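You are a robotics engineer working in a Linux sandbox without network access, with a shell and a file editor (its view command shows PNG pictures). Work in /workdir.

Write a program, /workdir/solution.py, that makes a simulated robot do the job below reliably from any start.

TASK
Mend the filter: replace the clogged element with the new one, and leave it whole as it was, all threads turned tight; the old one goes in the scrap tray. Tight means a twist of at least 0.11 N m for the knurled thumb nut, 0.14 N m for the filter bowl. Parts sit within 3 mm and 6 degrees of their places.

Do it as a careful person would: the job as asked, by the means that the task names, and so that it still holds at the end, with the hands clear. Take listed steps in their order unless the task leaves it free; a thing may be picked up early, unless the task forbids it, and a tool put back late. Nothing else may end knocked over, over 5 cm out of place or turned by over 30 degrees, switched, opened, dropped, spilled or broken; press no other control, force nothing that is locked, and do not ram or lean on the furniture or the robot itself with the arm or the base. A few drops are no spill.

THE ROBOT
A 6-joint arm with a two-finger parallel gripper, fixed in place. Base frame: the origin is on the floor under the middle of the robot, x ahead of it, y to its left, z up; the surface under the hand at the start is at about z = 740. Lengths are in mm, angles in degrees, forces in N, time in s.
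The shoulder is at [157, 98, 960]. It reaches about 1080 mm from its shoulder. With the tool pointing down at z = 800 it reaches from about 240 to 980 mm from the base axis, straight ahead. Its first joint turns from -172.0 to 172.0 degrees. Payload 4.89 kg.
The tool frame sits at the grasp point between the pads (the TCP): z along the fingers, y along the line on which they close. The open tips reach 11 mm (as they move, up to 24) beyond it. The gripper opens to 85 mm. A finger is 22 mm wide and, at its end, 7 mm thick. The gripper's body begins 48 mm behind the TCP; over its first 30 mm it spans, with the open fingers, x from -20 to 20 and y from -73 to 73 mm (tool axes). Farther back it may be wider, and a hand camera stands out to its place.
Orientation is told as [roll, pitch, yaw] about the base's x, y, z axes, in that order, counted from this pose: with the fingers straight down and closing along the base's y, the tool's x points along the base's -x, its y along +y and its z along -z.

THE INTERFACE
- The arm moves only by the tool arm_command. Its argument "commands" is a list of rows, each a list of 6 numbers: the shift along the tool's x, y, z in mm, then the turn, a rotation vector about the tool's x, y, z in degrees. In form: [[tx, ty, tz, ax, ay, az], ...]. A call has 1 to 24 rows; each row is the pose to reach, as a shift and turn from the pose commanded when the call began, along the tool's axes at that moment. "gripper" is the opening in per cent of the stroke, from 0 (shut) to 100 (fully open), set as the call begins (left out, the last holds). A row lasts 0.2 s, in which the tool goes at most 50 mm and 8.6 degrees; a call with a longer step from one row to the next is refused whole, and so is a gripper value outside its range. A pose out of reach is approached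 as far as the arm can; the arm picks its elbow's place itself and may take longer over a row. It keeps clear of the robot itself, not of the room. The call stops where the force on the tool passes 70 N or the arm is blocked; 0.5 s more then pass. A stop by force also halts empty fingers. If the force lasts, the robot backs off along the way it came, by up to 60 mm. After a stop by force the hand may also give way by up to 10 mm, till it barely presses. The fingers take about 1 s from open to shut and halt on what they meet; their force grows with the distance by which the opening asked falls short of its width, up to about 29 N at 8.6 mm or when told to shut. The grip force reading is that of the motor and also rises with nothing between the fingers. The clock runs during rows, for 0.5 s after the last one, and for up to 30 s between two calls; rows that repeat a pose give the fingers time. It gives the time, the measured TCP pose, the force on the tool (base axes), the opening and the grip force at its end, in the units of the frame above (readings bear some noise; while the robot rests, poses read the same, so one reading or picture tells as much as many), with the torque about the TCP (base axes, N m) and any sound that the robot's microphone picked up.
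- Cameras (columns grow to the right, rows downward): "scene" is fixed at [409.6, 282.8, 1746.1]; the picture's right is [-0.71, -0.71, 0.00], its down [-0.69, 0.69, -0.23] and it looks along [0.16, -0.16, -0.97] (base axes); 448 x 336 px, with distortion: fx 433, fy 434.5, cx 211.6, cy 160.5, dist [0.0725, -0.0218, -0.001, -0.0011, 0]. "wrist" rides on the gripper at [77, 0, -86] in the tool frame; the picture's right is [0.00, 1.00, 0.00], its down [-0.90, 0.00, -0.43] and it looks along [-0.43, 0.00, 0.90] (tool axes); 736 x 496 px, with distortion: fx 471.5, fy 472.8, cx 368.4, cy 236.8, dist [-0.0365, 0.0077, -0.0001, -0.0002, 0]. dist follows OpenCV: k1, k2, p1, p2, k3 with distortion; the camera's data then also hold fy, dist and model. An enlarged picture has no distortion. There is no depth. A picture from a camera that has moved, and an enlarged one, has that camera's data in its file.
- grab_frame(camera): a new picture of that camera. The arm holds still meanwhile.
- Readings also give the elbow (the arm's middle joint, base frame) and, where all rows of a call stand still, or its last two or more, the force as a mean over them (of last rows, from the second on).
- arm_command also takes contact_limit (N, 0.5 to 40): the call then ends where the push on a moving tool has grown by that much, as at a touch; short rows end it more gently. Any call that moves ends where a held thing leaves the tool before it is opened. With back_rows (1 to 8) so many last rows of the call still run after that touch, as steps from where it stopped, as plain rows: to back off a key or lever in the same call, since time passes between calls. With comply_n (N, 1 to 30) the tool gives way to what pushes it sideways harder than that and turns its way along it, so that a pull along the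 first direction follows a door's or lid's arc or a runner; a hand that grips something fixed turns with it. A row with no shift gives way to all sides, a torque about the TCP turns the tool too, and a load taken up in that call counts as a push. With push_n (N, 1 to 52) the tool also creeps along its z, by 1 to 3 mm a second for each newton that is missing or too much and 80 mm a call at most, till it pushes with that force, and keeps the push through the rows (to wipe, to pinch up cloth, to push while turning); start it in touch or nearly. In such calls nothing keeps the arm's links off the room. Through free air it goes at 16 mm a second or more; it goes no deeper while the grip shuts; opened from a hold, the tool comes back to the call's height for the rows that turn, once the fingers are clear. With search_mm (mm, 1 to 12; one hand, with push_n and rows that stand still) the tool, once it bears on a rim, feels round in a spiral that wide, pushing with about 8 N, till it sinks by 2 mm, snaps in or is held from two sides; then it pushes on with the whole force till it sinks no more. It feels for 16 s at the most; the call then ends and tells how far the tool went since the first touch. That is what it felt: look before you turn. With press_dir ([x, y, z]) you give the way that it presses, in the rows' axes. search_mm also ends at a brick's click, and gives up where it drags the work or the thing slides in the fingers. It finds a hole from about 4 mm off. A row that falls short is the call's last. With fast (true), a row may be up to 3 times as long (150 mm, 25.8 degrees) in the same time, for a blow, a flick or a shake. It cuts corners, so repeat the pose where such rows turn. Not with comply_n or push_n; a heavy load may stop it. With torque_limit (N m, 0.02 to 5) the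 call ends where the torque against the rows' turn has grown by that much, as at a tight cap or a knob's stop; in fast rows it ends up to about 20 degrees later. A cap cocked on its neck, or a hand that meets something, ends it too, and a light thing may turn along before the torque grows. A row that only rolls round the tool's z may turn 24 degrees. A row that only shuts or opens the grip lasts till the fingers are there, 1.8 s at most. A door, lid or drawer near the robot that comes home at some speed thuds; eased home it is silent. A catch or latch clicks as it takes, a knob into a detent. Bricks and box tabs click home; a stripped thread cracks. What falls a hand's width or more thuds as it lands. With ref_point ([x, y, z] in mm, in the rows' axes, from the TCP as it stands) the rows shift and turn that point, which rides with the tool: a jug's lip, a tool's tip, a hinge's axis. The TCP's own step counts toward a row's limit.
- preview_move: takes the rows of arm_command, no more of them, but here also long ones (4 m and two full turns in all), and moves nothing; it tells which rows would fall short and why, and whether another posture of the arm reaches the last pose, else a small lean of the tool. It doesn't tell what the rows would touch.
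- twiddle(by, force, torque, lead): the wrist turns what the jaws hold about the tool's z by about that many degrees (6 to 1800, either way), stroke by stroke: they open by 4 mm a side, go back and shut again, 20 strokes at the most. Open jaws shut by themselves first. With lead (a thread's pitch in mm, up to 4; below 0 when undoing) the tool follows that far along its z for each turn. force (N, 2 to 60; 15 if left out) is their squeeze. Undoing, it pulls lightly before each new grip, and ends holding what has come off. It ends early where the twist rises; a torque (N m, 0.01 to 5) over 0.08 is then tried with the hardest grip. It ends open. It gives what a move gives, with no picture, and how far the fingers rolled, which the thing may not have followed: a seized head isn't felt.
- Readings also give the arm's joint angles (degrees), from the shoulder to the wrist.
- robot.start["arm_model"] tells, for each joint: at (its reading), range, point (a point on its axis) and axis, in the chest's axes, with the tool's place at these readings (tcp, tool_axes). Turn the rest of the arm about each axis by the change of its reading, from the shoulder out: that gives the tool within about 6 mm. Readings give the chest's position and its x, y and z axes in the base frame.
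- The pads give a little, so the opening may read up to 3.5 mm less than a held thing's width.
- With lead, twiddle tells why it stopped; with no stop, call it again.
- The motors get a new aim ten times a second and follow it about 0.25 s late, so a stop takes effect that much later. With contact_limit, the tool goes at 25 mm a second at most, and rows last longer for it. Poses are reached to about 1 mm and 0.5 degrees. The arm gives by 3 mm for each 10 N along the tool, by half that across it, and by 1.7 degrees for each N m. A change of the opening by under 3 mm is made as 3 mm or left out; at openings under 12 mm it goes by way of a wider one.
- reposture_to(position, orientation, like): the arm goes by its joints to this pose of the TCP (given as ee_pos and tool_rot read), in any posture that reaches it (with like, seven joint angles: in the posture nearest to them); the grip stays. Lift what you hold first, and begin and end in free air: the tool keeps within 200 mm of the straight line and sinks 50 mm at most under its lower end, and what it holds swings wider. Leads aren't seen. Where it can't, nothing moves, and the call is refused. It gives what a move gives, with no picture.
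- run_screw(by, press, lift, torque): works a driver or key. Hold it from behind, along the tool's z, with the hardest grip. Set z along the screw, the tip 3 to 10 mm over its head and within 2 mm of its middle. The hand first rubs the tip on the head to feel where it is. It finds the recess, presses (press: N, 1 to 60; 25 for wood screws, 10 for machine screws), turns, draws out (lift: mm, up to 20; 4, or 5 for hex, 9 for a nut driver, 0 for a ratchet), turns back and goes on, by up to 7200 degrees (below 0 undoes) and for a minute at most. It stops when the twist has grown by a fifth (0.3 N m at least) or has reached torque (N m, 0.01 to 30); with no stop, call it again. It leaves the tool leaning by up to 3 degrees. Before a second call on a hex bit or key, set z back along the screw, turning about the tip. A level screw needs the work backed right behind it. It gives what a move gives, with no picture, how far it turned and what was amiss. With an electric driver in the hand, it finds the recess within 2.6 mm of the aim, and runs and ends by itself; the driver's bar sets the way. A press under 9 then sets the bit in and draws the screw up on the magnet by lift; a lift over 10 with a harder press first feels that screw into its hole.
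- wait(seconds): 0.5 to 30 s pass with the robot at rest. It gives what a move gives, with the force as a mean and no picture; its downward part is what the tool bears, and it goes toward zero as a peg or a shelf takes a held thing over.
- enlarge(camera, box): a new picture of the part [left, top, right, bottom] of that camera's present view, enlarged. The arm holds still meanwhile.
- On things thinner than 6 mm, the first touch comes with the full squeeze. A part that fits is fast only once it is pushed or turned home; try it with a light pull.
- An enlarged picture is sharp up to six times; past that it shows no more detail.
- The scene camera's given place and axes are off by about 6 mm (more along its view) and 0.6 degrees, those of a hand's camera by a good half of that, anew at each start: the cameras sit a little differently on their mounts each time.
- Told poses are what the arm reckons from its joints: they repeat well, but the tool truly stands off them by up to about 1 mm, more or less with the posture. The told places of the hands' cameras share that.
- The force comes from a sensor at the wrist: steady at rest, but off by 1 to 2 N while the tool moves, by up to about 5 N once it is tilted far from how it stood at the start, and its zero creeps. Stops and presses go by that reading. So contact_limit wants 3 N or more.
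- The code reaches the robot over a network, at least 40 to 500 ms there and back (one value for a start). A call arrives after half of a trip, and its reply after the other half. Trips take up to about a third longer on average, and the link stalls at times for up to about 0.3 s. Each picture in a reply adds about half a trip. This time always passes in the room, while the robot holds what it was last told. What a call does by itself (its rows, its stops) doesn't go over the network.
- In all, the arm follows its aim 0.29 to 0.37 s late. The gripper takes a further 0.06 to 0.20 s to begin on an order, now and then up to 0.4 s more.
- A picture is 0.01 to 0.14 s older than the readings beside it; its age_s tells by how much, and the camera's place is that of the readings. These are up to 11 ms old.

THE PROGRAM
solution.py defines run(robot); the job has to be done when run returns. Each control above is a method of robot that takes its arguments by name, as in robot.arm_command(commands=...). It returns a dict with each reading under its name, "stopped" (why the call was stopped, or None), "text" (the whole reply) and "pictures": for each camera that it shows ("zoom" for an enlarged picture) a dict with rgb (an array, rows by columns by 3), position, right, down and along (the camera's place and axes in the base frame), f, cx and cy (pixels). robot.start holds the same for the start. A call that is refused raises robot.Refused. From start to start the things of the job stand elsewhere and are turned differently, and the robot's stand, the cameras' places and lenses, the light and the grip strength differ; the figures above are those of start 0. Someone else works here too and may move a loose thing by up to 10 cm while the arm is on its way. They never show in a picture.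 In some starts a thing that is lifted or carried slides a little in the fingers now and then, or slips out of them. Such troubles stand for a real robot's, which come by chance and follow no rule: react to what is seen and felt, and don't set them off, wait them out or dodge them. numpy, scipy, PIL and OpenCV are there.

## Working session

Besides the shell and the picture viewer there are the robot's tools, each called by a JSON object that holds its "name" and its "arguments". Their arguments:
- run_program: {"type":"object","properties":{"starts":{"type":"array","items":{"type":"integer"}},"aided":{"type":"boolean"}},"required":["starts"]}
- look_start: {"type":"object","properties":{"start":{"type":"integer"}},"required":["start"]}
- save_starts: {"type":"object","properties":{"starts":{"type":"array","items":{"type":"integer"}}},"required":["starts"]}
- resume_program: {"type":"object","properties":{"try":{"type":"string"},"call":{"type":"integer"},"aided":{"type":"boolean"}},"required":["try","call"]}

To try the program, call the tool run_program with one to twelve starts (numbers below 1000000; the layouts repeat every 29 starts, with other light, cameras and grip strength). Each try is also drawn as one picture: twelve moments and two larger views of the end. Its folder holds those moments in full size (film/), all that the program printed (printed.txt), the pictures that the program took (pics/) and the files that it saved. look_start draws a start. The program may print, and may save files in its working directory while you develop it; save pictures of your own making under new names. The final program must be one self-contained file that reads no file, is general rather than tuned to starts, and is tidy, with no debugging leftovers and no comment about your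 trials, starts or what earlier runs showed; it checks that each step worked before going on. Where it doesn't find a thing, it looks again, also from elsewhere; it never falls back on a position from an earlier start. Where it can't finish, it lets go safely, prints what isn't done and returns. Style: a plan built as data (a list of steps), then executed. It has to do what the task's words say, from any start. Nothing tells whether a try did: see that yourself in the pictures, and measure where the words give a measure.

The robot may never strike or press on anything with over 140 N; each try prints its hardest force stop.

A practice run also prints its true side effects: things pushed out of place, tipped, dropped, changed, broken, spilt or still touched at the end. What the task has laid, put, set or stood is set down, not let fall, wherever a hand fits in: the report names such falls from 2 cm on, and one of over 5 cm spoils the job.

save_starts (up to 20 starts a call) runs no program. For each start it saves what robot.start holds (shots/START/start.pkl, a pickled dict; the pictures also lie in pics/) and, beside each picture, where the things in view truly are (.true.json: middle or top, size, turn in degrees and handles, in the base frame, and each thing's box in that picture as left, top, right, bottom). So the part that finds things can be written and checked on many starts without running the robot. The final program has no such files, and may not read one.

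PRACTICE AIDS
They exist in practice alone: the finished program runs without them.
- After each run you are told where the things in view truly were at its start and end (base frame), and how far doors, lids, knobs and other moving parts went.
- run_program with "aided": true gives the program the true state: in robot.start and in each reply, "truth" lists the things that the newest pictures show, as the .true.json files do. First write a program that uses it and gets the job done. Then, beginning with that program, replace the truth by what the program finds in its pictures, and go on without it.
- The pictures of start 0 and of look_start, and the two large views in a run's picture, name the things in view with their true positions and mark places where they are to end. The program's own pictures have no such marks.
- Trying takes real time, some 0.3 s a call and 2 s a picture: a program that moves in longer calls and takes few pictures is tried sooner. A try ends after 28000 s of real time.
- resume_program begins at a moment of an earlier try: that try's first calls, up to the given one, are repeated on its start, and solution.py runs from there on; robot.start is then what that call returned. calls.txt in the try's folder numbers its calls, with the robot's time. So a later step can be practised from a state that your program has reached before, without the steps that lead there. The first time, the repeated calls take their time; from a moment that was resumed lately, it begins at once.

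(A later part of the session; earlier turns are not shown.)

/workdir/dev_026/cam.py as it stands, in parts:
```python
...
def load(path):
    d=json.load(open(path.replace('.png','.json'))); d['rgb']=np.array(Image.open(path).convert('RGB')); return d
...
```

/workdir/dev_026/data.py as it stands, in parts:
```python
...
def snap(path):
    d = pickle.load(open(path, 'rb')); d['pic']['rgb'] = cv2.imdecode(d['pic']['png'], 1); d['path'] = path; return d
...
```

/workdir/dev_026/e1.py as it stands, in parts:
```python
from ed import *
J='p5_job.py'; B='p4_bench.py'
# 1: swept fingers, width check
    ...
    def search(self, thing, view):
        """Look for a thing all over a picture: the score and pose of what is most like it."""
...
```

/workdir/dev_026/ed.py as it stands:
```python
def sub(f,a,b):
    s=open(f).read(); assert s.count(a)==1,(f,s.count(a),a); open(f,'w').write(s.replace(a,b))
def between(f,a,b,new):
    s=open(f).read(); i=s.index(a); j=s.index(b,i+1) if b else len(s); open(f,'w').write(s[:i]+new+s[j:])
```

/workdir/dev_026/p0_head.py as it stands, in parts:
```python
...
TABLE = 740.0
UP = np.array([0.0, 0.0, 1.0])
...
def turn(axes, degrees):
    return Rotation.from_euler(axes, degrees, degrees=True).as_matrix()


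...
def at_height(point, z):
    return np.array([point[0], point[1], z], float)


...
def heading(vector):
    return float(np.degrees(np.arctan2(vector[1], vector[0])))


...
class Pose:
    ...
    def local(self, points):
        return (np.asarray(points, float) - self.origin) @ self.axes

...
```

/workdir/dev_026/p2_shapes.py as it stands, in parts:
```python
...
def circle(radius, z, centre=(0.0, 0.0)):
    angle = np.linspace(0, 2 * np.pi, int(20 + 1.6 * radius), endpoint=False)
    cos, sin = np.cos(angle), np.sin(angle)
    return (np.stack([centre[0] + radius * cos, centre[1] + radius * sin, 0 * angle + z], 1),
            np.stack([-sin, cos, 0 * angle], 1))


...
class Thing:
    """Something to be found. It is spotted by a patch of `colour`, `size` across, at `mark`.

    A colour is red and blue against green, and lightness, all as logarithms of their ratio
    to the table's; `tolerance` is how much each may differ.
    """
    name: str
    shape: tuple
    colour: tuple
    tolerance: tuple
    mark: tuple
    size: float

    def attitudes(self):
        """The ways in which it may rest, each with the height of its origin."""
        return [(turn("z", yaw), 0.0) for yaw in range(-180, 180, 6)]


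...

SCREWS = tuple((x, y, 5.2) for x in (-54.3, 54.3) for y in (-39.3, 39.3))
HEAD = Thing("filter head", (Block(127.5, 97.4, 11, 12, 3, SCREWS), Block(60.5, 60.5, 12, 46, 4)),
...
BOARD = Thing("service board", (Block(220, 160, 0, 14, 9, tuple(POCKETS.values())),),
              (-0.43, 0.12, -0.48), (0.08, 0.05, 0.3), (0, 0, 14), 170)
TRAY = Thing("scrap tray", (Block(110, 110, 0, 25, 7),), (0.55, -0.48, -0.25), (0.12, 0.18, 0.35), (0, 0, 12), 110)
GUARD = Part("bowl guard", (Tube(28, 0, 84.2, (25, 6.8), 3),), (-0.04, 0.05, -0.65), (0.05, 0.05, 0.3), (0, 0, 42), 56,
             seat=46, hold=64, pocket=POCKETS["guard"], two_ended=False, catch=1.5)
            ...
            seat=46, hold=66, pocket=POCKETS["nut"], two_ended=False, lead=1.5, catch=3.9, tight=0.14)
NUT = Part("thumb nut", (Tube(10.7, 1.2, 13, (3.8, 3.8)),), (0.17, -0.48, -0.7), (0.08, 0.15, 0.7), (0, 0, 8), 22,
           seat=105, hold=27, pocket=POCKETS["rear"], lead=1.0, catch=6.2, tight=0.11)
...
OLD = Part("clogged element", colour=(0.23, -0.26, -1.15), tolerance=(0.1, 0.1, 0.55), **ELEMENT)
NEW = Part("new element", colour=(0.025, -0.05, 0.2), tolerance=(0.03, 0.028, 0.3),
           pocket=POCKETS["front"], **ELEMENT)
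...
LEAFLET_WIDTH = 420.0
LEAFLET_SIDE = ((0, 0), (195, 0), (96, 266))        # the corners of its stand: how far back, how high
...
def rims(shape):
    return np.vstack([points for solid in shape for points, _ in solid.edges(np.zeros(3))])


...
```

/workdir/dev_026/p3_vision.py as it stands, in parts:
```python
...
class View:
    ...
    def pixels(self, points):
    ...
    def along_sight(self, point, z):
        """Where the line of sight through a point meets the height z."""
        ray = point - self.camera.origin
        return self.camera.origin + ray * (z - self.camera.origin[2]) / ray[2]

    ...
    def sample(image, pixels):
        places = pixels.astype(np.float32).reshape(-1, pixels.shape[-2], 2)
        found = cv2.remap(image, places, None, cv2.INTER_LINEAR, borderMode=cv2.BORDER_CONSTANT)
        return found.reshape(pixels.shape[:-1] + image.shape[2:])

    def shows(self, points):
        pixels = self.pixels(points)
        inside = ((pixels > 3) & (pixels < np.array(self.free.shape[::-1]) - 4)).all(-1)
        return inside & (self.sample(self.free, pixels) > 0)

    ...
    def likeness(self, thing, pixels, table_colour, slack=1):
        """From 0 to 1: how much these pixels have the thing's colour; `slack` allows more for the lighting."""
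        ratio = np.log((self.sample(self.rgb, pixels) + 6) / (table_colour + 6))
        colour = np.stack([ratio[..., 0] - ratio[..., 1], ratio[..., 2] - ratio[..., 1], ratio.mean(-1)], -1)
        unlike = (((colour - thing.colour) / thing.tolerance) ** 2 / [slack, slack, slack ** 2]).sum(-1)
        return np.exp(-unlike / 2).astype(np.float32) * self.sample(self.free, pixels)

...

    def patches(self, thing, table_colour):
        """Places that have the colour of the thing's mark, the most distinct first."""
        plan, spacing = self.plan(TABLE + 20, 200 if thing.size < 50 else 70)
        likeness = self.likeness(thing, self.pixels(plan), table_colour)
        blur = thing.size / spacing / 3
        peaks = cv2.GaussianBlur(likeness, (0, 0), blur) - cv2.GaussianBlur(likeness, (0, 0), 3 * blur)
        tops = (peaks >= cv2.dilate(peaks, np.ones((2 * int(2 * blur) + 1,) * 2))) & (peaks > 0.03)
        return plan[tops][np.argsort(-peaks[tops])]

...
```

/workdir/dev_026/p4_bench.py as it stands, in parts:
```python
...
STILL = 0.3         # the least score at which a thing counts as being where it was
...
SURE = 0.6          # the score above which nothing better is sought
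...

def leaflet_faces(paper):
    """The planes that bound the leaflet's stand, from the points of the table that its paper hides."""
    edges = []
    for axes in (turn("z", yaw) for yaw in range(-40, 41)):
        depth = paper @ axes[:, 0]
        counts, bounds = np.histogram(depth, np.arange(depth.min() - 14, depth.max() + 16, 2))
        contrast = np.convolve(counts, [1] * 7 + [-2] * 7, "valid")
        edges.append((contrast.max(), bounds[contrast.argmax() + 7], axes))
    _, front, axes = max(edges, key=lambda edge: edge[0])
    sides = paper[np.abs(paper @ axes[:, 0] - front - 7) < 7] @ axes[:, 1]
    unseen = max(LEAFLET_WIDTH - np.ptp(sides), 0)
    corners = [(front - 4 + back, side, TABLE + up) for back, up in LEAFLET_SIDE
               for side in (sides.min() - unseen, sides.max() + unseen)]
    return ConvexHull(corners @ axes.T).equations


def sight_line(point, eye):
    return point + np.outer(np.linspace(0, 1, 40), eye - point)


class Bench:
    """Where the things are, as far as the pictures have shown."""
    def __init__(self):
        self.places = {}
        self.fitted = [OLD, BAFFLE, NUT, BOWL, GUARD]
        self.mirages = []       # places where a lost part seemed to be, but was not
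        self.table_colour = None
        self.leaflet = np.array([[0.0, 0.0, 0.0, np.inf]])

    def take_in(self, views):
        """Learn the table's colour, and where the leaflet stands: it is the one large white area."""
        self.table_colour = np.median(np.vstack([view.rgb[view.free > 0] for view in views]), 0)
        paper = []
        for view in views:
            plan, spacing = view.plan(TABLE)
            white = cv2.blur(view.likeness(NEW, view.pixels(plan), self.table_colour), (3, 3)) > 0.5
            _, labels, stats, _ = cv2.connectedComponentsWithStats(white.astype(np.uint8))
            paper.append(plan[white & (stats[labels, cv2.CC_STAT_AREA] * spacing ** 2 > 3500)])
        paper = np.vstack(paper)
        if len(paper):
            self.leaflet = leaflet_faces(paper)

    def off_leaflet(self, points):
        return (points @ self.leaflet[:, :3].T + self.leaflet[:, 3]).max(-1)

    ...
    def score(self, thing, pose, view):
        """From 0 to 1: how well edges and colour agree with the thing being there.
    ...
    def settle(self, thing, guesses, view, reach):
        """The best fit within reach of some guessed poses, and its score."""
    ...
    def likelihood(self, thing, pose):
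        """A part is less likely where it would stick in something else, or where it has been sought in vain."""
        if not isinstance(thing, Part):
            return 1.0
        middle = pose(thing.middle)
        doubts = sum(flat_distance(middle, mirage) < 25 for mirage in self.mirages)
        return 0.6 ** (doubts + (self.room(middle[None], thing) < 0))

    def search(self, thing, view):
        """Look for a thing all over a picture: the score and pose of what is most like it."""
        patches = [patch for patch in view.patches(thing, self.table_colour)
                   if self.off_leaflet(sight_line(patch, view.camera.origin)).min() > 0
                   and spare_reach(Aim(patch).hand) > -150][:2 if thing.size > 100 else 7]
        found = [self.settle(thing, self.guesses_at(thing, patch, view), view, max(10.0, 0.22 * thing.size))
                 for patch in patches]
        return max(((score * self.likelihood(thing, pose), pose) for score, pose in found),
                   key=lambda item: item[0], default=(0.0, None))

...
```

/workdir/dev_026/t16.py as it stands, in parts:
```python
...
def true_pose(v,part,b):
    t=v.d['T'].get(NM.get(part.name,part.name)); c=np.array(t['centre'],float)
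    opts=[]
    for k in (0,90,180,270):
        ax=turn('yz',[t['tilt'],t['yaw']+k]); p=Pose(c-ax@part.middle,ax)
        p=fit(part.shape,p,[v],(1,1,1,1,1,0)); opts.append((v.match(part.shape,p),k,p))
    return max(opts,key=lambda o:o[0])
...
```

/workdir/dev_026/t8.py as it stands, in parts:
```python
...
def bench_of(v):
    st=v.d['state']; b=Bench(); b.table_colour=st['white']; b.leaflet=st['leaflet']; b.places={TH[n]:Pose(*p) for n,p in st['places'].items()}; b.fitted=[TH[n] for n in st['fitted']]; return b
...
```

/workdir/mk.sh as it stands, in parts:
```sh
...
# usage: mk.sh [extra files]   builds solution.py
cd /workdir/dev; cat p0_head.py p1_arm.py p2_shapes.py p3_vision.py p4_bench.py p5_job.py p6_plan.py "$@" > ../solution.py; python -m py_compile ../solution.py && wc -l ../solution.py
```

```bash
cd /workdir/dev; cat > e3.py <<'EOF'
from ed import *
J='p5_job.py'; B='p4_bench.py'; S='p2_shapes.py'
between(B,'def leaflet_faces(paper):','def sight_line','''def straight_front(points):
    """The straight edge from which a field of points extends away from the robot, as a pose whose x leads in."""
    edges = []
    for axes in (turn("z", yaw) for yaw in range(-40, 41)):
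        depth = points @ axes[:, 0]
        counts, bounds = np.histogram(depth, np.arange(depth.min() - 14, depth.max() + 16, 2))
        contrast = np.convolve(counts, [1] * 7 + [-2] * 7, "valid")
        edges.append((contrast.max(), Pose(axes @ [bounds[contrast.argmax() + 7], 0, TABLE], axes)))
    return max(edges, key=lambda edge: edge[0])[1]


def leaflet_faces(paper):
    """The planes that bound the leaflet's stand, from the points of the table that its paper hides."""
    front = straight_front(paper)
    depth, sides, _ = front.local(paper).T
    sides = sides[np.abs(depth - 7) < 7]
    unseen = max(LEAFLET_WIDTH - np.ptp(sides), 0)
    corners = [(back - 5, side, up) for back, up in LEAFLET_SIDE
               for side in (sides.min() - unseen, sides.max() + unseen)]
    return ConvexHull(front(corners)).equations


''')
between(B,'    def take_in(self, views):','    def off_leaflet','''    def areas(self, thing, views):
        """The points of the table's plane at which the pictures show large areas of a thing's colour."""
        points = []
        for view in views:
            plan, spacing = view.plan(TABLE)
            alike = cv2.blur(view.likeness(thing, view.pixels(plan), self.table_colour), (3, 3)) > 0.5
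            _, labels, stats, _ = cv2.connectedComponentsWithStats(alike.astype(np.uint8))
            points.append(plan[alike & (stats[labels, cv2.CC_STAT_AREA] * spacing ** 2 > 3500)])
        return np.vstack(points)

    def take_in(self, views):
        """Learn the table's colour round the board and the tray, its front edge, and where the white leaflet stands."""
        bare = np.vstack([self.places[thing](circle(0.5 * thing.size + 60, 0)[0]) for thing in (BOARD, TRAY)])
        self.table_colour = np.median(np.vstack([view.sample(view.rgb, view.pixels(bare))[view.shows(bare)]
                                                 for view in views]), 0)
        self.edge = straight_front(self.areas(TABLE_TOP, views))
        paper = self.areas(NEW, views)
        if len(paper):
            self.leaflet = leaflet_faces(paper)

''')
sub(B,'''        self.table_colour = None
''','''        self.table_colour = None
        self.edge = Pose(TABLE * UP)
''')
sub(S,'''SCREWS = tuple''','''TABLE_TOP = Thing("table", (), (0, 0, 0), (0.05, 0.05, 0.2))
SCREWS = tuple''')
sub(S,'''    mark: tuple
    size: float
''','''    mark: tuple = (0, 0, 0)
    size: float = 0.0
''')
EOF
python e3.py; cat > t19.py <<'EOF'
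from t16 import *
def survey_of(run):
    r='../runs/'+run
    ns=[int(f.split('snap_')[1][:3]) for f in sorted(glob.glob(r+'/snap_*_survey.pkl'))][:2]
    vs=[load(run,n) for n in ns]
    b=Bench(); b.table_colour=np.median(np.vstack([view.rgb[view.free > 0] for view in vs]), 0); rough=b.table_colour
    st=snap(sorted(glob.glob(r+'/snap_*'))[5])['state']
    for t in (BOARD,TRAY): b.places[t]=Pose(*map(np.array,st['places'][t.name]))
    b.take_in(vs); return b,vs,rough
if __name__=='__main__':
  for r in sorted(glob.glob('../runs/02[3567]_*')):
    run=r.split('/')[-1]
    b,vs,rough=survey_of(run)
    T={}
    for f in sorted(glob.glob(r+'/snap_*'))[:14]:
        T.update(snap(f)['T'])
    lf=T.get('air filter leaflet')
    ax=turn('z',lf['yaw']+90); c=np.array(lf['centre'],float)
    front=at_height(c,741)-97*ax[:,0]
    s=f"off {np.round(b.off_leaflet(np.array([front,front+200*ax[:,1],front-200*ax[:,1]])),0)}"
    pts=np.array([front+ax[:,0]*d*96/266+d*UP+ax[:,1]*y for d in range(4,60,3) for y in range(-190,190,5)])
    cs=np.vstack([v.sample(v.rgb,v.pixels(pts))[v.shows(pts)] for v in vs]); cs=cs[cs.mean(1)>np.percentile(cs.mean(1),60)]
    q=np.log((np.median(cs,0)+6)/(b.table_colour+6)); s+=f" paper {q[0]-q[1]:.3f} {q[2]-q[1]:.3f} {q.mean():.2f}"
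    print(run[1:],np.round(np.log(b.table_colour/rough),2),s,'edge',np.round(b.edge.origin[:2]),round(heading(b.edge.axes[:,0])),'in',[round(b.edge.local(b.places[t].origin)[0]) for t in (BOARD,TRAY)])
EOF
python t19.py
```

```text
23_start10 [0.04 0.05 0.05] off [1. 1. 1.] paper 0.032 -0.035 0.21 edge [609.   0.] 0 in [156, 88]
23_start11 [0.13 0.15 0.14] off [4. 1. 7.] paper 0.042 -0.033 0.14 edge [612.   0.] 0 in [132, 132]
23_start12 [0.06 0.06 0.05] off [3. 3. 3.] paper 0.041 -0.036 0.20 edge [497.   0.] 0 in [172, 157]
23_start18 [0.03 0.03 0.02] off [1. 1. 1.] paper 0.059 -0.043 0.22 edge [497.   0.] 0 in [108, 87]
23_start2 [0.02 0.02 0.01] off [2. 2. 2.] paper 0.043 -0.038 0.21 edge [513.   0.] 0 in [209, 104]
23_start20 [0.02 0.03 0.02] off [1. 1. 1.] paper 0.050 -0.044 0.16 edge [510.   0.] 0 in [160, 174]
23_start22 [-0.02 -0.01 -0.02] off [-1. -1. -1.] paper 0.047 -0.040 0.30 edge [504.   0.] 0 in [201, 174]
23_start23 [0.09 0.11 0.1 ] off [-1. -1. -1.] paper 0.039 -0.033 0.17 edge [561.   0.] 0 in [112, 164]
23_start24 [0.06 0.09 0.09] off [ 6. 10.  3.] paper 0.047 -0.041 0.15 edge [613.   0.] 0 in [167, 99]
23_start25 [0.09 0.1  0.1 ] off [-1. -0. -1.] paper 0.047 -0.038 0.22 edge [607.   0.] 0 in [166, 184]
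23_start4 [0.07 0.08 0.08] off [-1. -1. -1.] paper 0.045 -0.039 0.19 edge [610.   0.] 0 in [163, 164]
23_start8 [0.03 0.03 0.03] off [-1. -1. -1.] paper 0.052 -0.045 0.19 edge [495.   0.] 0 in [91, 83]
25_start0 [0.04 0.05 0.04] off [-1. -1. -1.] paper 0.043 -0.037 0.21 edge [496.   0.] 0 in [94, 49]
25_start1 [0.07 0.09 0.08] off [ 0. -1.  3.] paper 0.051 -0.041 0.22 edge [559.   0.] 0 in [167, 150]
25_start13 [0.09 0.09 0.09] off [-1. -1. -1.] paper 0.044 -0.039 0.19 edge [559.   0.] 0 in [149, 105]
25_start15 [-0.01  0.    0.  ] off [0. 0. 0.] paper 0.059 -0.055 0.22 edge [513.   0.] 0 in [141, 129]
25_start19 [0.06 0.09 0.08] off [-1. -1. -1.] paper 0.046 -0.045 0.20 edge [606.   0.] 0 in [127, 161]
25_start26 [0.05 0.05 0.05] off [1. 1. 1.] paper 0.047 -0.086 0.27 edge [561.   0.] 0 in [165, 184]
25_start27 [0.01 0.02 0.02] off [2. 2. 2.] paper 0.047 -0.044 0.19 edge [566.   0.] 0 in [200, 129]
25_start28 [0.09 0.12 0.11] off [1. 1. 1.] paper 0.046 -0.034 0.26 edge [618.   0.] 0 in [136, 143]
25_start3 [0.18 0.21 0.21] off [ 0.  3. -1.] paper 0.053 -0.038 0.19 edge [656.   0.] 0 in [111, 84]
25_start5 [-0.04 -0.02 -0.02] off [1. 1. 1.] paper 0.049 -0.041 0.25 edge [509.   0.] 0 in [126, 90]
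25_start6 [0.1  0.1  0.09] off [-1. -1. -1.] paper 0.046 -0.037 0.22 edge [557.   0.] 0 in [179, 147]
25_start7 [0.04 0.04 0.04] off [0. 0. 0.] paper 0.050 -0.045 0.21 edge [513.   0.] 0 in [127, 163]
26_start100 [0.09 0.09 0.09] off [-1. -1. -1.] paper 0.044 -0.046 0.22 edge [555.   0.] 0 in [150, 106]
26_start101 [0.02 0.02 0.01] off [-1. -1. -1.] paper 0.045 -0.034 0.26 edge [494.   0.] 0 in [130, 98]
26_start102 [0.02 0.01 0.01] off [4. 4. 4.] paper 0.049 -0.044 0.30 edge [512.   0.] 0 in [146, 132]
26_start103 [0.04 0.04 0.03] off [11. 11. 11.] paper 0.041 -0.036 0.15 edge [515.   0.] 0 in [174, 151]
26_start104 [0.03 0.03 0.03] off [ 2. -1.  6.] paper 0.051 -0.042 0.21 edge [514.   0.] 0 in [152, 193]
26_start105 [0.03 0.04 0.03] off [-1. -1. -1.] paper 0.043 -0.034 0.25 edge [493.   0.] 0 in [107, 84]
26_start106 [0.06 0.08 0.07] off [-1. -1. -1.] paper 0.045 -0.033 0.25 edge [605.   0.] 0 in [127, 162]
26_start107 [0.02 0.01 0.01] off [6. 6. 6.] paper 0.047 -0.041 0.21 edge [511.   0.] 0 in [161, 180]
26_start108 [0.03 0.04 0.04] off [0. 0. 0.] paper 0.048 -0.043 0.21 edge [561.   0.] 0 in [163, 133]
26_start109 [0.05 0.05 0.05] off [-1. -1. -1.] paper 0.048 -0.043 0.20 edge [507.   0.] 0 in [200, 173]
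26_start110 [0.05 0.05 0.05] off [-1. -1. -1.] paper 0.052 -0.040 0.13 edge [560.   0.] 0 in [111, 166]
26_start111 [0.06 0.09 0.08] off [4. 4. 4.] paper 0.047 -0.037 0.16 edge [613.   0.] 0 in [168, 101]
27_start112 [0.09 0.1  0.1 ] off [-1. -1. -1.] paper 0.042 -0.039 0.21 edge [606.   0.] 0 in [166, 184]
27_start113 [0.03 0.03 0.03] off [1. 1. 1.] paper 0.047 -0.043 0.21 edge [558.   0.] 0 in [166, 187]
27_start114 [0.04 0.05 0.04] off [-1. -1. -1.] paper 0.041 -0.037 0.16 edge [557.   0.] 0 in [203, 128]
27_start115 [0.08 0.1  0.09] off [-1. -1. -1.] paper 0.036 -0.029 0.27 edge [613.   0.] 0 in [140, 145]
27_start116 [0.04 0.04 0.04] off [-1. -1. -1.] paper 0.041 -0.040 0.19 edge [494.   0.] 0 in [92, 48]
27_start117 [0.07 0.07 0.07] off [4. 1. 8.] paper 0.041 -0.045 0.21 edge [559.   0.] 0 in [167, 151]
27_start118 [0.01 0.01 0.01] off [6. 6. 6.] paper 0.045 -0.038 0.20 edge [509.   0.] 0 in [216, 109]
27_start119 [0.15 0.2  0.17] off [-1. -1. -1.] paper 0.049 -0.045 0.26 edge [654.   0.] 0 in [110, 81]
27_start120 [0.09 0.11 0.1 ] off [-1. -1. -1.] paper 0.040 -0.033 0.15 edge [611.   0.] 0 in [162, 161]
27_start121 [-0.02 -0.01 -0.01] off [5. 5. 5.] paper 0.047 -0.044 0.26 edge [514.   0.] 0 in [128, 91]
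27_start122 [0.06 0.07 0.06] off [2. 2. 2.] paper 0.039 -0.036 0.14 edge [560.   0.] 0 in [180, 147]
27_start123 [0.04 0.04 0.04] off [-1. -1. -1.] paper 0.043 -0.036 0.17 edge [512.   0.] 0 in [127, 163]
```

```bash
cd /workdir/dev; cat > t20.py <<'EOF'
from t19 import *
import pickle,collections
S=pickle.load(open('set.pkl','rb')); cache={}
def setup(run,n,name):
    if run not in cache: cache[run]=survey_of(run)[0]
    v=load(run,n); b=bench_of(v); s=cache[run]; b.table_colour,b.edge,b.leaflet=s.table_colour,s.edge,s.leaflet
    part=TH[name]; b.places.pop(part,None); return v,b,part
if __name__=='__main__':
    names=sys.argv[1].split(',') if len(sys.argv)>1 else None
    res=collections.defaultdict(list); t0=time.time()
    for run,n,name,c,tilt in S:
        if names and not any(k in name for k in names): continue
        v,b,part=setup(run,n,name)
        s,p=b.search(part,v); err=999 if p is None else np.linalg.norm((p(part.middle)-c))
        ok=err<12 and s>0.42
        res[name,30<tilt<150].append((ok,s))
        if not ok:
            m,k,q=true_pose(v,part,b); ps=v.patches(part,b.table_colour); d=np.linalg.norm(ps-v.along_sight(q(part.mark),TABLE+20),axis=1) if len(ps) else np.array([999])
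            print(run[1:],n,name,c,tilt,f'found {s:.2f} err {err:.0f} | true match {m:.2f} score {b.score(part,q,v):.2f} lik {b.likelihood(part,q):.1f} patch {d.argmin()}/{len(ps)} d {d.min():.0f}')
    for k,r in res.items(): print(k,sum(o for o,_ in r),'/',len(r),'mean',np.mean([s for o,s in r if o] or [0]).round(2))
    print(time.time()-t0)
EOF
cat > t21.py <<'EOF'
from t20 import *
res=collections.defaultdict(list)
for run,n,name,c,tilt in S:
    v,b,part=setup(run,n,name)
    m,k,q=true_pose(v,part,b)
    if m<0.45: continue
    rim = cv2.convexHull(v.pixels(q(rims(part.shape[:1]))).astype(np.float32))[:, 0]; mid=(rim.min(0)+rim.max(0))/2
    px=np.vstack([mid+s*(rim-mid) for s in (0.6,0.8)])
    r=np.log((v.sample(v.rgb,px)+6)/(b.table_colour+6)); col=np.stack([r[:,0]-r[:,1],r[:,2]-r[:,1],r.mean(1)],1)
    res[name,30<tilt<150].append(np.median(col,0))
for k,r in sorted(res.items()): print(k,len(r),np.median(r,0).round(3),np.std(r,0).round(3),TH[k[0]].colour,TH[k[0]].tolerance)
EOF
python t21.py & python t20.py guard; wait
```

```text
('baffle', False) 30 [-0.682  0.588 -0.747] [0.091 0.026 0.126] (-0.72, 0.57, -0.7) (0.25, 0.16, 0.5)
('baffle', True) 7 [-0.773  0.615 -0.838] [0.018 0.011 0.114] (-0.72, 0.57, -0.7) (0.25, 0.16, 0.5)
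('bowl guard', False) 18 [-0.046  0.072 -0.635] [0.011 0.011 0.125] (-0.04, 0.05, -0.65) (0.05, 0.05, 0.3)
('bowl guard', True) 63 [-0.046  0.065 -0.578] [0.008 0.011 0.086] (-0.04, 0.05, -0.65) (0.05, 0.05, 0.3)
('clogged element', False) 3 [ 0.243 -0.245 -1.319] [0.007 0.018 0.034] (0.23, -0.26, -1.15) (0.1, 0.1, 0.55)
('clogged element', True) 8 [ 0.232 -0.239 -0.927] [0.019 0.026 0.073] (0.23, -0.26, -1.15) (0.1, 0.1, 0.55)
('filter bowl', False) 9 [-0.034  0.034 -1.708] [0.035 0.021 0.145] (-0.1, 0.08, -2.0) (0.25, 0.25, 0.5)
('filter bowl', True) 61 [-0.038  0.052 -1.494] [0.04  0.023 0.514] (-0.1, 0.08, -2.0) (0.25, 0.25, 0.5)
('new element', False) 21 [ 0.033 -0.044 -0.17 ] [0.008 0.007 0.186] (0.025, -0.05, 0.2) (0.03, 0.028, 0.3)
('new element', True) 48 [ 0.036 -0.044  0.108] [0.007 0.009 0.099] (0.025, -0.05, 0.2) (0.03, 0.028, 0.3)
('thumb nut', False) 24 [ 0.221 -0.518 -0.462] [0.025 0.024 0.318] (0.17, -0.48, -0.7) (0.08, 0.15, 0.7)
('thumb nut', True) 12 [ 0.233 -0.502 -0.921] [0.079 0.068 0.085] (0.17, -0.48, -0.7) (0.08, 0.15, 0.7)
25_start0 377 bowl guard [791. 292. 768.] 90 found 0.37 err 18 | true match 0.70 score 0.70 lik 1.0 patch 0/8 d 28
25_start0 380 bowl guard [791. 292. 768.] 90 found 0.39 err 19 | true match 0.79 score 0.79 lik 1.0 patch 1/15 d 20
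25_start0 382 bowl guard [791. 292. 768.] 90 found 0.50 err 17 | true match 0.66 score 0.66 lik 1.0 patch 1/11 d 24
25_start0 385 bowl guard [791. 292. 768.] 90 found 0.42 err 370 | true match 0.77 score 0.77 lik 1.0 patch 0/15 d 29
25_start0 387 bowl guard [791. 292. 768.] 90 found 0.46 err 254 | true match 0.55 score 0.55 lik 1.0 patch 1/12 d 30
25_start0 398 bowl guard [759. 290. 768.] 90 found 0.48 err 13 | true match 0.74 score 0.74 lik 1.0 patch 0/8 d 20
25_start0 400 bowl guard [759. 290. 768.] 90 found 0.37 err 136 | true match 0.72 score 0.72 lik 1.0 patch 0/9 d 27
25_start0 407 bowl guard [749. 290. 768.] 90 found 0.35 err 25 | true match 0.68 score 0.68 lik 1.0 patch 0/9 d 22
25_start0 414 bowl guard [746. 290. 768.] 90 found 0.44 err 135 | true match 0.67 score 0.67 lik 1.0 patch 1/10 d 23
25_start0 417 bowl guard [746. 290. 768.] 90 found 0.39 err 5 | true match 0.90 score 0.90 lik 1.0 patch 0/12 d 19
25_start0 421 bowl guard [746. 290. 768.] 90 found 0.24 err 16 | true match 0.76 score 0.76 lik 1.0 patch 1/9 d 23
25_start0 449 bowl guard [569. 480. 796.] 0 found 0.29 err 282 | true match 0.69 score 0.69 lik 1.0 patch 0/7 d 22
25_start1 82 bowl guard [730. 514. 796.] 4 found 0.26 err 28 | true match 0.68 score 0.68 lik 1.0 patch 0/11 d 28
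25_start1 507 bowl guard [712. 283. 788.] 16 found 0.33 err 11 | true match 0.50 score 0.50 lik 1.0 patch 0/8 d 11
25_start1 541 bowl guard [754. 277. 768.] 90 found 0.31 err 14 | true match 0.83 score 0.83 lik 1.0 patch 0/7 d 26
25_start1 543 bowl guard [754. 277. 768.] 90 found 0.28 err 10 | true match 0.75 score 0.75 lik 1.0 patch 1/8 d 25
25_start1 564 bowl guard [ 705. -266.  768.] 90 found 0.27 err 8 | true match 0.70 score 0.70 lik 1.0 patch 0/2 d 23
25_start1 566 bowl guard [ 705. -266.  768.] 90 found 0.40 err 3 | true match 0.73 score 0.73 lik 1.0 patch 0/1 d 19
25_start19 42 bowl guard [789. 376. 796.] 0 found 0.25 err 94 | true match 0.78 score 0.78 lik 1.0 patch 0/11 d 26
25_start26 68 bowl guard [719. 667. 782.] 90 found 0.27 err 77 | true match 0.73 score 0.58 lik 1.0 patch 0/6 d 36
25_start26 89 bowl guard [ 671. -134.  768.] 90 found 0.34 err 6 | true match 0.73 score 0.73 lik 1.0 patch 0/4 d 22
25_start26 91 bowl guard [ 671. -134.  768.] 90 found 0.37 err 16 | true match 0.73 score 0.73 lik 1.0 patch 0/5 d 26
25_start26 534 bowl guard [789. 627. 794.] 0 found 0.49 err 16 | true match 0.74 score 0.74 lik 1.0 patch 0/7 d 24
25_start26 549 bowl guard [789. 627. 794.] 0 found 0.30 err 38 | true match 0.72 score 0.72 lik 1.0 patch 0/10 d 27
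25_start26 567 bowl guard [789. 627. 794.] 0 found 0.33 err 42 | true match 0.73 score 0.73 lik 1.0 patch 0/10 d 27
25_start28 53 bowl guard [902. 325. 768.] 90 found 0.45 err 13 | true match 0.67 score 0.67 lik 1.0 patch 0/6 d 22
25_start28 56 bowl guard [902. 325. 768.] 90 found 0.49 err 14 | true match 0.60 score 0.60 lik 1.0 patch 0/7 d 18
25_start28 58 bowl guard [902. 325. 768.] 90 found 0.37 err 4 | true match 0.64 score 0.64 lik 1.0 patch 0/10 d 18
25_start6 46 bowl guard [855. 148. 768.] 90 found 0.31 err 13 | true match 0.73 score 0.73 lik 1.0 patch 0/10 d 28
25_start6 53 bowl guard [855. 148. 768.] 90 found 0.21 err 21 | true match 0.61 score 0.61 lik 1.0 patch 2/8 d 24
25_start6 60 bowl guard [833. 146. 768.] 90 found 0.26 err 18 | true match 0.62 score 0.62 lik 1.0 patch 1/7 d 23
25_start6 63 bowl guard [833. 146. 768.] 90 found 0.23 err 25 | true match 0.59 score 0.59 lik 1.0 patch 1/11 d 27
25_start6 75 bowl guard [822. 145. 768.] 90 found 0.25 err 21 | true match 0.60 score 0.60 lik 1.0 patch 1/9 d 26
25_start6 85 bowl guard [804. 143. 768.] 90 found 0.43 err 18 | true match 0.65 score 0.65 lik 1.0 patch 1/9 d 23
25_start6 90 bowl guard [804. 143. 768.] 90 found 0.25 err 27 | true match 0.63 score 0.63 lik 1.0 patch 0/9 d 25
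25_start7 48 bowl guard [658. 387. 796.] 0 found 0.36 err 262 | true match 0.72 score 0.72 lik 1.0 patch 0/8 d 23
26_start107 48 bowl guard [727. 292. 768.] 90 found 0.28 err 122 | true match 0.87 score 0.87 lik 1.0 patch 1/7 d 29
26_start107 72 bowl guard [ 613. -131.  768.] 90 found 0.40 err 9 | true match 0.82 score 0.82 lik 1.0 patch 0/1 d 22
27_start113 518 bowl guard [586. 413. 768.] 90 found 0.41 err 9 | true match 0.92 score 0.92 lik 1.0 patch 1/14 d 24
27_start113 525 bowl guard [586. 413. 768.] 90 found 0.71 err 243 | true match 0.85 score 0.85 lik 1.0 patch 3/10 d 26
27_start113 529 bowl guard [586. 413. 768.] 90 found 0.31 err 11 | true match 0.84 score 0.84 lik 1.0 patch 1/9 d 24
27_start113 532 bowl guard [586. 413. 768.] 90 found 0.50 err 201 | true match 0.87 score 0.87 lik 1.0 patch 2/10 d 20
27_start113 537 bowl guard [586. 413. 768.] 90 found 0.43 err 350 | true match 0.74 score 0.74 lik 1.0 patch 2/13 d 23
27_start120 63 bowl guard [751. 354. 777.] 104 found 0.44 err 15 | true match 0.86 score 0.86 lik 1.0 patch 0/6 d 13
27_start120 68 bowl guard [751. 354. 777.] 104 found 0.39 err 12 | true match 0.81 score 0.81 lik 1.0 patch 1/4 d 22
27_start120 89 bowl guard [ 751. -241.  768.] 90 found 0.27 err 16 | true match 0.79 score 0.79 lik 1.0 patch 0/5 d 26
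27_start120 91 bowl guard [ 751. -241.  768.] 90 found 0.29 err 33 | true match 0.79 score 0.79 lik 1.0 patch 1/6 d 25
27_start120 116 bowl guard [ 755. -239.  768.] 90 found 0.32 err 10 | true match 0.77 score 0.77 lik 1.0 patch 0/2 d 23
27_start120 118 bowl guard [ 755. -239.  768.] 90 found 0.32 err 23 | true match 0.76 score 0.76 lik 1.0 patch 0/6 d 25
27_start123 53 bowl guard [820. 259. 768.] 90 found 0.29 err 20 | true match 0.74 score 0.74 lik 1.0 patch 0/6 d 27
27_start123 61 bowl guard [805. 256. 768.] 90 found 0.34 err 17 | true match 0.68 score 0.68 lik 1.0 patch 1/6 d 26
27_start123 64 bowl guard [805. 256. 768.] 90 found 0.45 err 15 | true match 0.65 score 0.65 lik 1.0 patch 0/8 d 23
27_start123 96 bowl guard [ 705. -211.  768.] 90 found 0.33 err 8 | true match 0.73 score 0.73 lik 1.0 patch 0/3 d 24
('bowl guard', False) 10 / 18 mean 0.78
('bowl guard', True) 18 / 63 mean 0.66
36.00487565994263
```

```bash
cd /workdir/dev; cat > e4.py <<'EOF'
from ed import *
J='p5_job.py'; B='p4_bench.py'; S='p2_shapes.py'; V='p3_vision.py'
sub(S,'(-0.04, 0.05, -0.65), (0.05, 0.05, 0.3), (0, 0, 42), 56,','(-0.045, 0.065, -0.62), (0.04, 0.04, 0.3),\n             (0, 0, 42), 84,')
sub(S,'colour=(0.025, -0.05, 0.2), tolerance=(0.03, 0.028, 0.3)','colour=(0.038, -0.044, 0.14), tolerance=(0.03, 0.028, 0.3)')
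sub(S,'(0.17, -0.48, -0.7), (0.08, 0.15, 0.7)','(0.2, -0.5, -0.7), (0.09, 0.15, 0.7)')
sub(V,'''    def patches(self, thing, table_colour):
        """Places that have the colour of the thing's mark, the most distinct first."""
        plan, spacing = self.plan(TABLE + 20, 200 if thing.size < 50 else 70)
        likeness = self.likeness(thing, self.pixels(plan), table_colour)
''','''    def patches(self, thing, table_colour, edge):
        """Places behind the table's edge that have the colour of the thing's mark, the most distinct first."""
        plan, spacing = self.plan(TABLE + 20, 200 if thing.size < 50 else 70)
        likeness = self.likeness(thing, self.pixels(plan), table_colour) * (edge.local(plan)[..., 0] > 0)
''')
sub(B,'view.patches(thing, self.table_colour)','view.patches(thing, self.table_colour, self.edge)')
EOF
python e4.py; sed -i 's/v.patches(part,b.table_colour)/v.patches(part,b.table_colour,b.edge)/' t20.py; python t20.py guard | cut -c1-150
```

```text
25_start1 507 bowl guard [712. 283. 788.] 16 found 0.32 err 11 | true match 0.50 score 0.50 lik 1.0 patch 0/3 d 7
25_start26 534 bowl guard [789. 627. 794.] 0 found 0.31 err 18 | true match 0.74 score 0.74 lik 1.0 patch 0/4 d 27
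25_start26 549 bowl guard [789. 627. 794.] 0 found 0.31 err 29 | true match 0.72 score 0.72 lik 1.0 patch 0/5 d 30
25_start26 567 bowl guard [789. 627. 794.] 0 found 0.30 err 54 | true match 0.73 score 0.73 lik 1.0 patch 0/5 d 31
25_start6 53 bowl guard [855. 148. 768.] 90 found 0.42 err 2 | true match 0.61 score 0.61 lik 1.0 patch 0/4 d 1
25_start6 60 bowl guard [833. 146. 768.] 90 found 0.40 err 2 | true match 0.62 score 0.62 lik 1.0 patch 1/3 d 8
25_start6 82 bowl guard [804. 143. 768.] 90 found 0.40 err 5 | true match 0.59 score 0.59 lik 1.0 patch 0/4 d 8
25_start6 90 bowl guard [804. 143. 768.] 90 found 0.42 err 5 | true match 0.63 score 0.63 lik 1.0 patch 0/5 d 3
('bowl guard', False) 14 / 18 mean 0.75
('bowl guard', True) 59 / 63 mean 0.72
17.513314485549927
```

```bash
cd /workdir/dev; sed -i 's/max(10.0, 0.22 \* thing.size))/np.clip(0.3 * thing.size, 10, 36))/' p4_bench.py; python t20.py guard,nut,baffle | cut -c1-150 > /tmp/a.txt & python t20.py 'filter bowl,element' | cut -c1-150; wait; cat /tmp/a.txt
```

```text
24_start0 96 filter bowl [662. 259. 765.] 90 found 0.31 err 230 | true match 0.66 score 0.78 lik 1.0 patch 8/19 d 74
24_start27 84 filter bowl [897. 318. 764.] 90 found 0.36 err 6 | true match 0.41 score 0.42 lik 1.0 patch 1/29 d 1
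24_start28 362 filter bowl [778. 281. 771.] 104 found 0.28 err 272 | true match 0.61 score 0.76 lik 1.0 patch 7/10 d 32
24_start28 364 filter bowl [778. 281. 771.] 104 found 0.36 err 94 | true match 0.61 score 0.76 lik 1.0 patch 8/9 d 31
24_start28 367 filter bowl [778. 281. 771.] 104 found 0.30 err 225 | true match 0.64 score 0.74 lik 1.0 patch 15/21 d 29
24_start28 377 filter bowl [778. 281. 771.] 104 found 0.41 err 13 | true match 0.49 score 0.54 lik 1.0 patch 2/9 d 1
24_start28 380 filter bowl [778. 281. 771.] 104 found 0.26 err 280 | true match 0.60 score 0.66 lik 1.0 patch 4/5 d 49
24_start28 382 filter bowl [778. 281. 771.] 104 found 0.50 err 265 | true match 0.50 score 0.71 lik 1.0 patch 1/13 d 3
24_start6 299 filter bowl [700. 384. 778.] 90 found 0.29 err 45 | true match 0.57 score 0.66 lik 1.0 patch 12/16 d 72
24_start6 308 filter bowl [700. 384. 778.] 90 found 0.41 err 14 | true match 0.45 score 0.50 lik 1.0 patch 0/20 d 7
24_start6 312 filter bowl [700. 384. 778.] 90 found 0.42 err 1 | true match 0.44 score 0.56 lik 1.0 patch 0/7 d 1
24_start6 317 filter bowl [700. 384. 778.] 90 found 0.36 err 3 | true match 0.47 score 0.50 lik 1.0 patch 0/7 d 6
25_start26 427 filter bowl [665. 423. 765.] 90 found 0.41 err 1 | true match 0.43 score 0.46 lik 1.0 patch 0/18 d 3
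25_start26 429 filter bowl [665. 423. 765.] 90 found 0.37 err 124 | true match 0.45 score 0.46 lik 1.0 patch 0/20 d 5
25_start26 434 filter bowl [665. 423. 765.] 90 found 0.40 err 2 | true match 0.49 score 0.49 lik 1.0 patch 1/22 d 1
25_start26 438 filter bowl [665. 423. 765.] 90 found 0.39 err 4 | true match 0.45 score 0.52 lik 1.0 patch 2/21 d 0
25_start5 61 filter bowl [694. 369. 765.] 90 found 0.39 err 4 | true match 0.55 score 0.58 lik 1.0 patch 0/14 d 6
25_start5 66 filter bowl [694. 369. 765.] 90 found 0.46 err 137 | true match 0.50 score 0.60 lik 1.0 patch 0/18 d 3
27_start113 398 filter bowl [827. 344. 765.] 90 found 0.42 err 1 | true match 0.52 score 0.50 lik 1.0 patch 0/25 d 1
27_start113 413 filter bowl [823. 446. 765.] 90 found 0.41 err 3 | true match 0.53 score 0.54 lik 1.0 patch 0/15 d 7
27_start115 332 filter bowl [939. 289. 764.] 90 found 0.42 err 5 | true match 0.53 score 0.55 lik 1.0 patch 0/27 d 1
27_start120 500 filter bowl [701. 343. 765.] 90 found 0.57 err 47 | true match 0.46 score 0.53 lik 1.0 patch 0/21 d 4
('new element', True) 48 / 48 mean 0.81
('filter bowl', False) 9 / 9 mean 0.69
('new element', False) 21 / 21 mean 0.92
('filter bowl', True) 49 / 71 mean 0.61
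('clogged element', True) 8 / 8 mean 0.83
('clogged element', False) 3 / 3 mean 0.91
98.70104765892029
25_start1 507 bowl guard [712. 283. 788.] 16 found 0.35 err 13 | true match 0.50 score 0.50 lik 1.0 patch 0/3 d 7
25_start19 266 thumb nut [814. 251. 760.] 0 found 0.49 err 14 | true match 0.79 score 0.79 lik 1.0 patch 0/1 d 2
25_start19 276 thumb nut [808. 280. 751.] 90 found 0.65 err 12 | true match 0.62 score 0.62 lik 1.0 patch 0/1 d 2
25_start26 549 bowl guard [789. 627. 794.] 0 found 0.48 err 16 | true match 0.72 score 0.72 lik 1.0 patch 0/5 d 30
25_start26 567 bowl guard [789. 627. 794.] 0 found 0.48 err 16 | true match 0.73 score 0.73 lik 1.0 patch 0/5 d 31
25_start6 53 bowl guard [855. 148. 768.] 90 found 0.42 err 2 | true match 0.61 score 0.61 lik 1.0 patch 0/4 d 1
25_start6 75 bowl guard [822. 145. 768.] 90 found 0.38 err 4 | true match 0.60 score 0.60 lik 1.0 patch 0/5 d 9
('baffle', False) 30 / 30 mean 0.91
('bowl guard', False) 15 / 18 mean 0.75
('thumb nut', False) 23 / 24 mean 0.9
('thumb nut', True) 11 / 12 mean 0.58
('baffle', True) 7 / 7 mean 0.72
('bowl guard', True) 61 / 63 mean 0.7
33.20581126213074
```

```bash
cd /workdir/dev; cat > e5.py <<'EOF'
from ed import *
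J='p5_job.py'; B='p4_bench.py'; S='p2_shapes.py'; V='p3_vision.py'
sub(B,'''                 for patch in patches]
        return max(((score''','''                 for patch in patches]
        found += [self.settle(thing, [pose], view, 5.0) for score, pose in found if STILL / 2 < score < SURE]
        return max(((score''')
EOF
python e5.py; python t20.py guard,nut,baffle | cut -c1-150 > /tmp/a.txt & python t20.py 'filter bowl' | cut -c1-150; wait; cat /tmp/a.txt
```

```text
24_start0 96 filter bowl [662. 259. 765.] 90 found 0.31 err 230 | true match 0.66 score 0.78 lik 1.0 patch 8/19 d 74
24_start27 84 filter bowl [897. 318. 764.] 90 found 0.36 err 6 | true match 0.41 score 0.42 lik 1.0 patch 1/29 d 1
24_start28 362 filter bowl [778. 281. 771.] 104 found 0.28 err 272 | true match 0.61 score 0.76 lik 1.0 patch 7/10 d 32
24_start28 364 filter bowl [778. 281. 771.] 104 found 0.38 err 94 | true match 0.61 score 0.76 lik 1.0 patch 8/9 d 31
24_start28 367 filter bowl [778. 281. 771.] 104 found 0.30 err 225 | true match 0.64 score 0.74 lik 1.0 patch 15/21 d 29
24_start28 377 filter bowl [778. 281. 771.] 104 found 0.42 err 14 | true match 0.49 score 0.54 lik 1.0 patch 2/9 d 1
24_start28 380 filter bowl [778. 281. 771.] 104 found 0.26 err 280 | true match 0.60 score 0.66 lik 1.0 patch 4/5 d 49
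24_start28 382 filter bowl [778. 281. 771.] 104 found 0.50 err 265 | true match 0.50 score 0.71 lik 1.0 patch 1/13 d 3
24_start6 299 filter bowl [700. 384. 778.] 90 found 0.29 err 45 | true match 0.57 score 0.66 lik 1.0 patch 12/16 d 72
24_start6 308 filter bowl [700. 384. 778.] 90 found 0.47 err 12 | true match 0.45 score 0.50 lik 1.0 patch 0/20 d 7
25_start26 429 filter bowl [665. 423. 765.] 90 found 0.42 err 120 | true match 0.45 score 0.46 lik 1.0 patch 0/20 d 5
25_start26 438 filter bowl [665. 423. 765.] 90 found 0.39 err 4 | true match 0.45 score 0.52 lik 1.0 patch 2/21 d 0
25_start5 61 filter bowl [694. 369. 765.] 90 found 0.39 err 4 | true match 0.55 score 0.58 lik 1.0 patch 0/14 d 6
25_start5 66 filter bowl [694. 369. 765.] 90 found 0.46 err 137 | true match 0.50 score 0.60 lik 1.0 patch 0/18 d 3
27_start120 500 filter bowl [701. 343. 765.] 90 found 0.65 err 43 | true match 0.46 score 0.53 lik 1.0 patch 0/21 d 4
('filter bowl', False) 9 / 9 mean 0.69
('filter bowl', True) 56 / 71 mean 0.6
67.18403458595276
25_start1 507 bowl guard [712. 283. 788.] 16 found 0.35 err 13 | true match 0.50 score 0.50 lik 1.0 patch 0/3 d 7
25_start19 266 thumb nut [814. 251. 760.] 0 found 0.49 err 14 | true match 0.79 score 0.79 lik 1.0 patch 0/1 d 2
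25_start19 276 thumb nut [808. 280. 751.] 90 found 0.65 err 12 | true match 0.62 score 0.62 lik 1.0 patch 0/1 d 2
25_start26 549 bowl guard [789. 627. 794.] 0 found 0.48 err 16 | true match 0.72 score 0.72 lik 1.0 patch 0/5 d 30
25_start26 567 bowl guard [789. 627. 794.] 0 found 0.49 err 16 | true match 0.73 score 0.73 lik 1.0 patch 0/5 d 31
('baffle', False) 30 / 30 mean 0.91
('bowl guard', False) 15 / 18 mean 0.75
('thumb nut', False) 23 / 24 mean 0.9
('thumb nut', True) 11 / 12 mean 0.58
('baffle', True) 7 / 7 mean 0.72
('bowl guard', True) 63 / 63 mean 0.7
33.636550426483154
```

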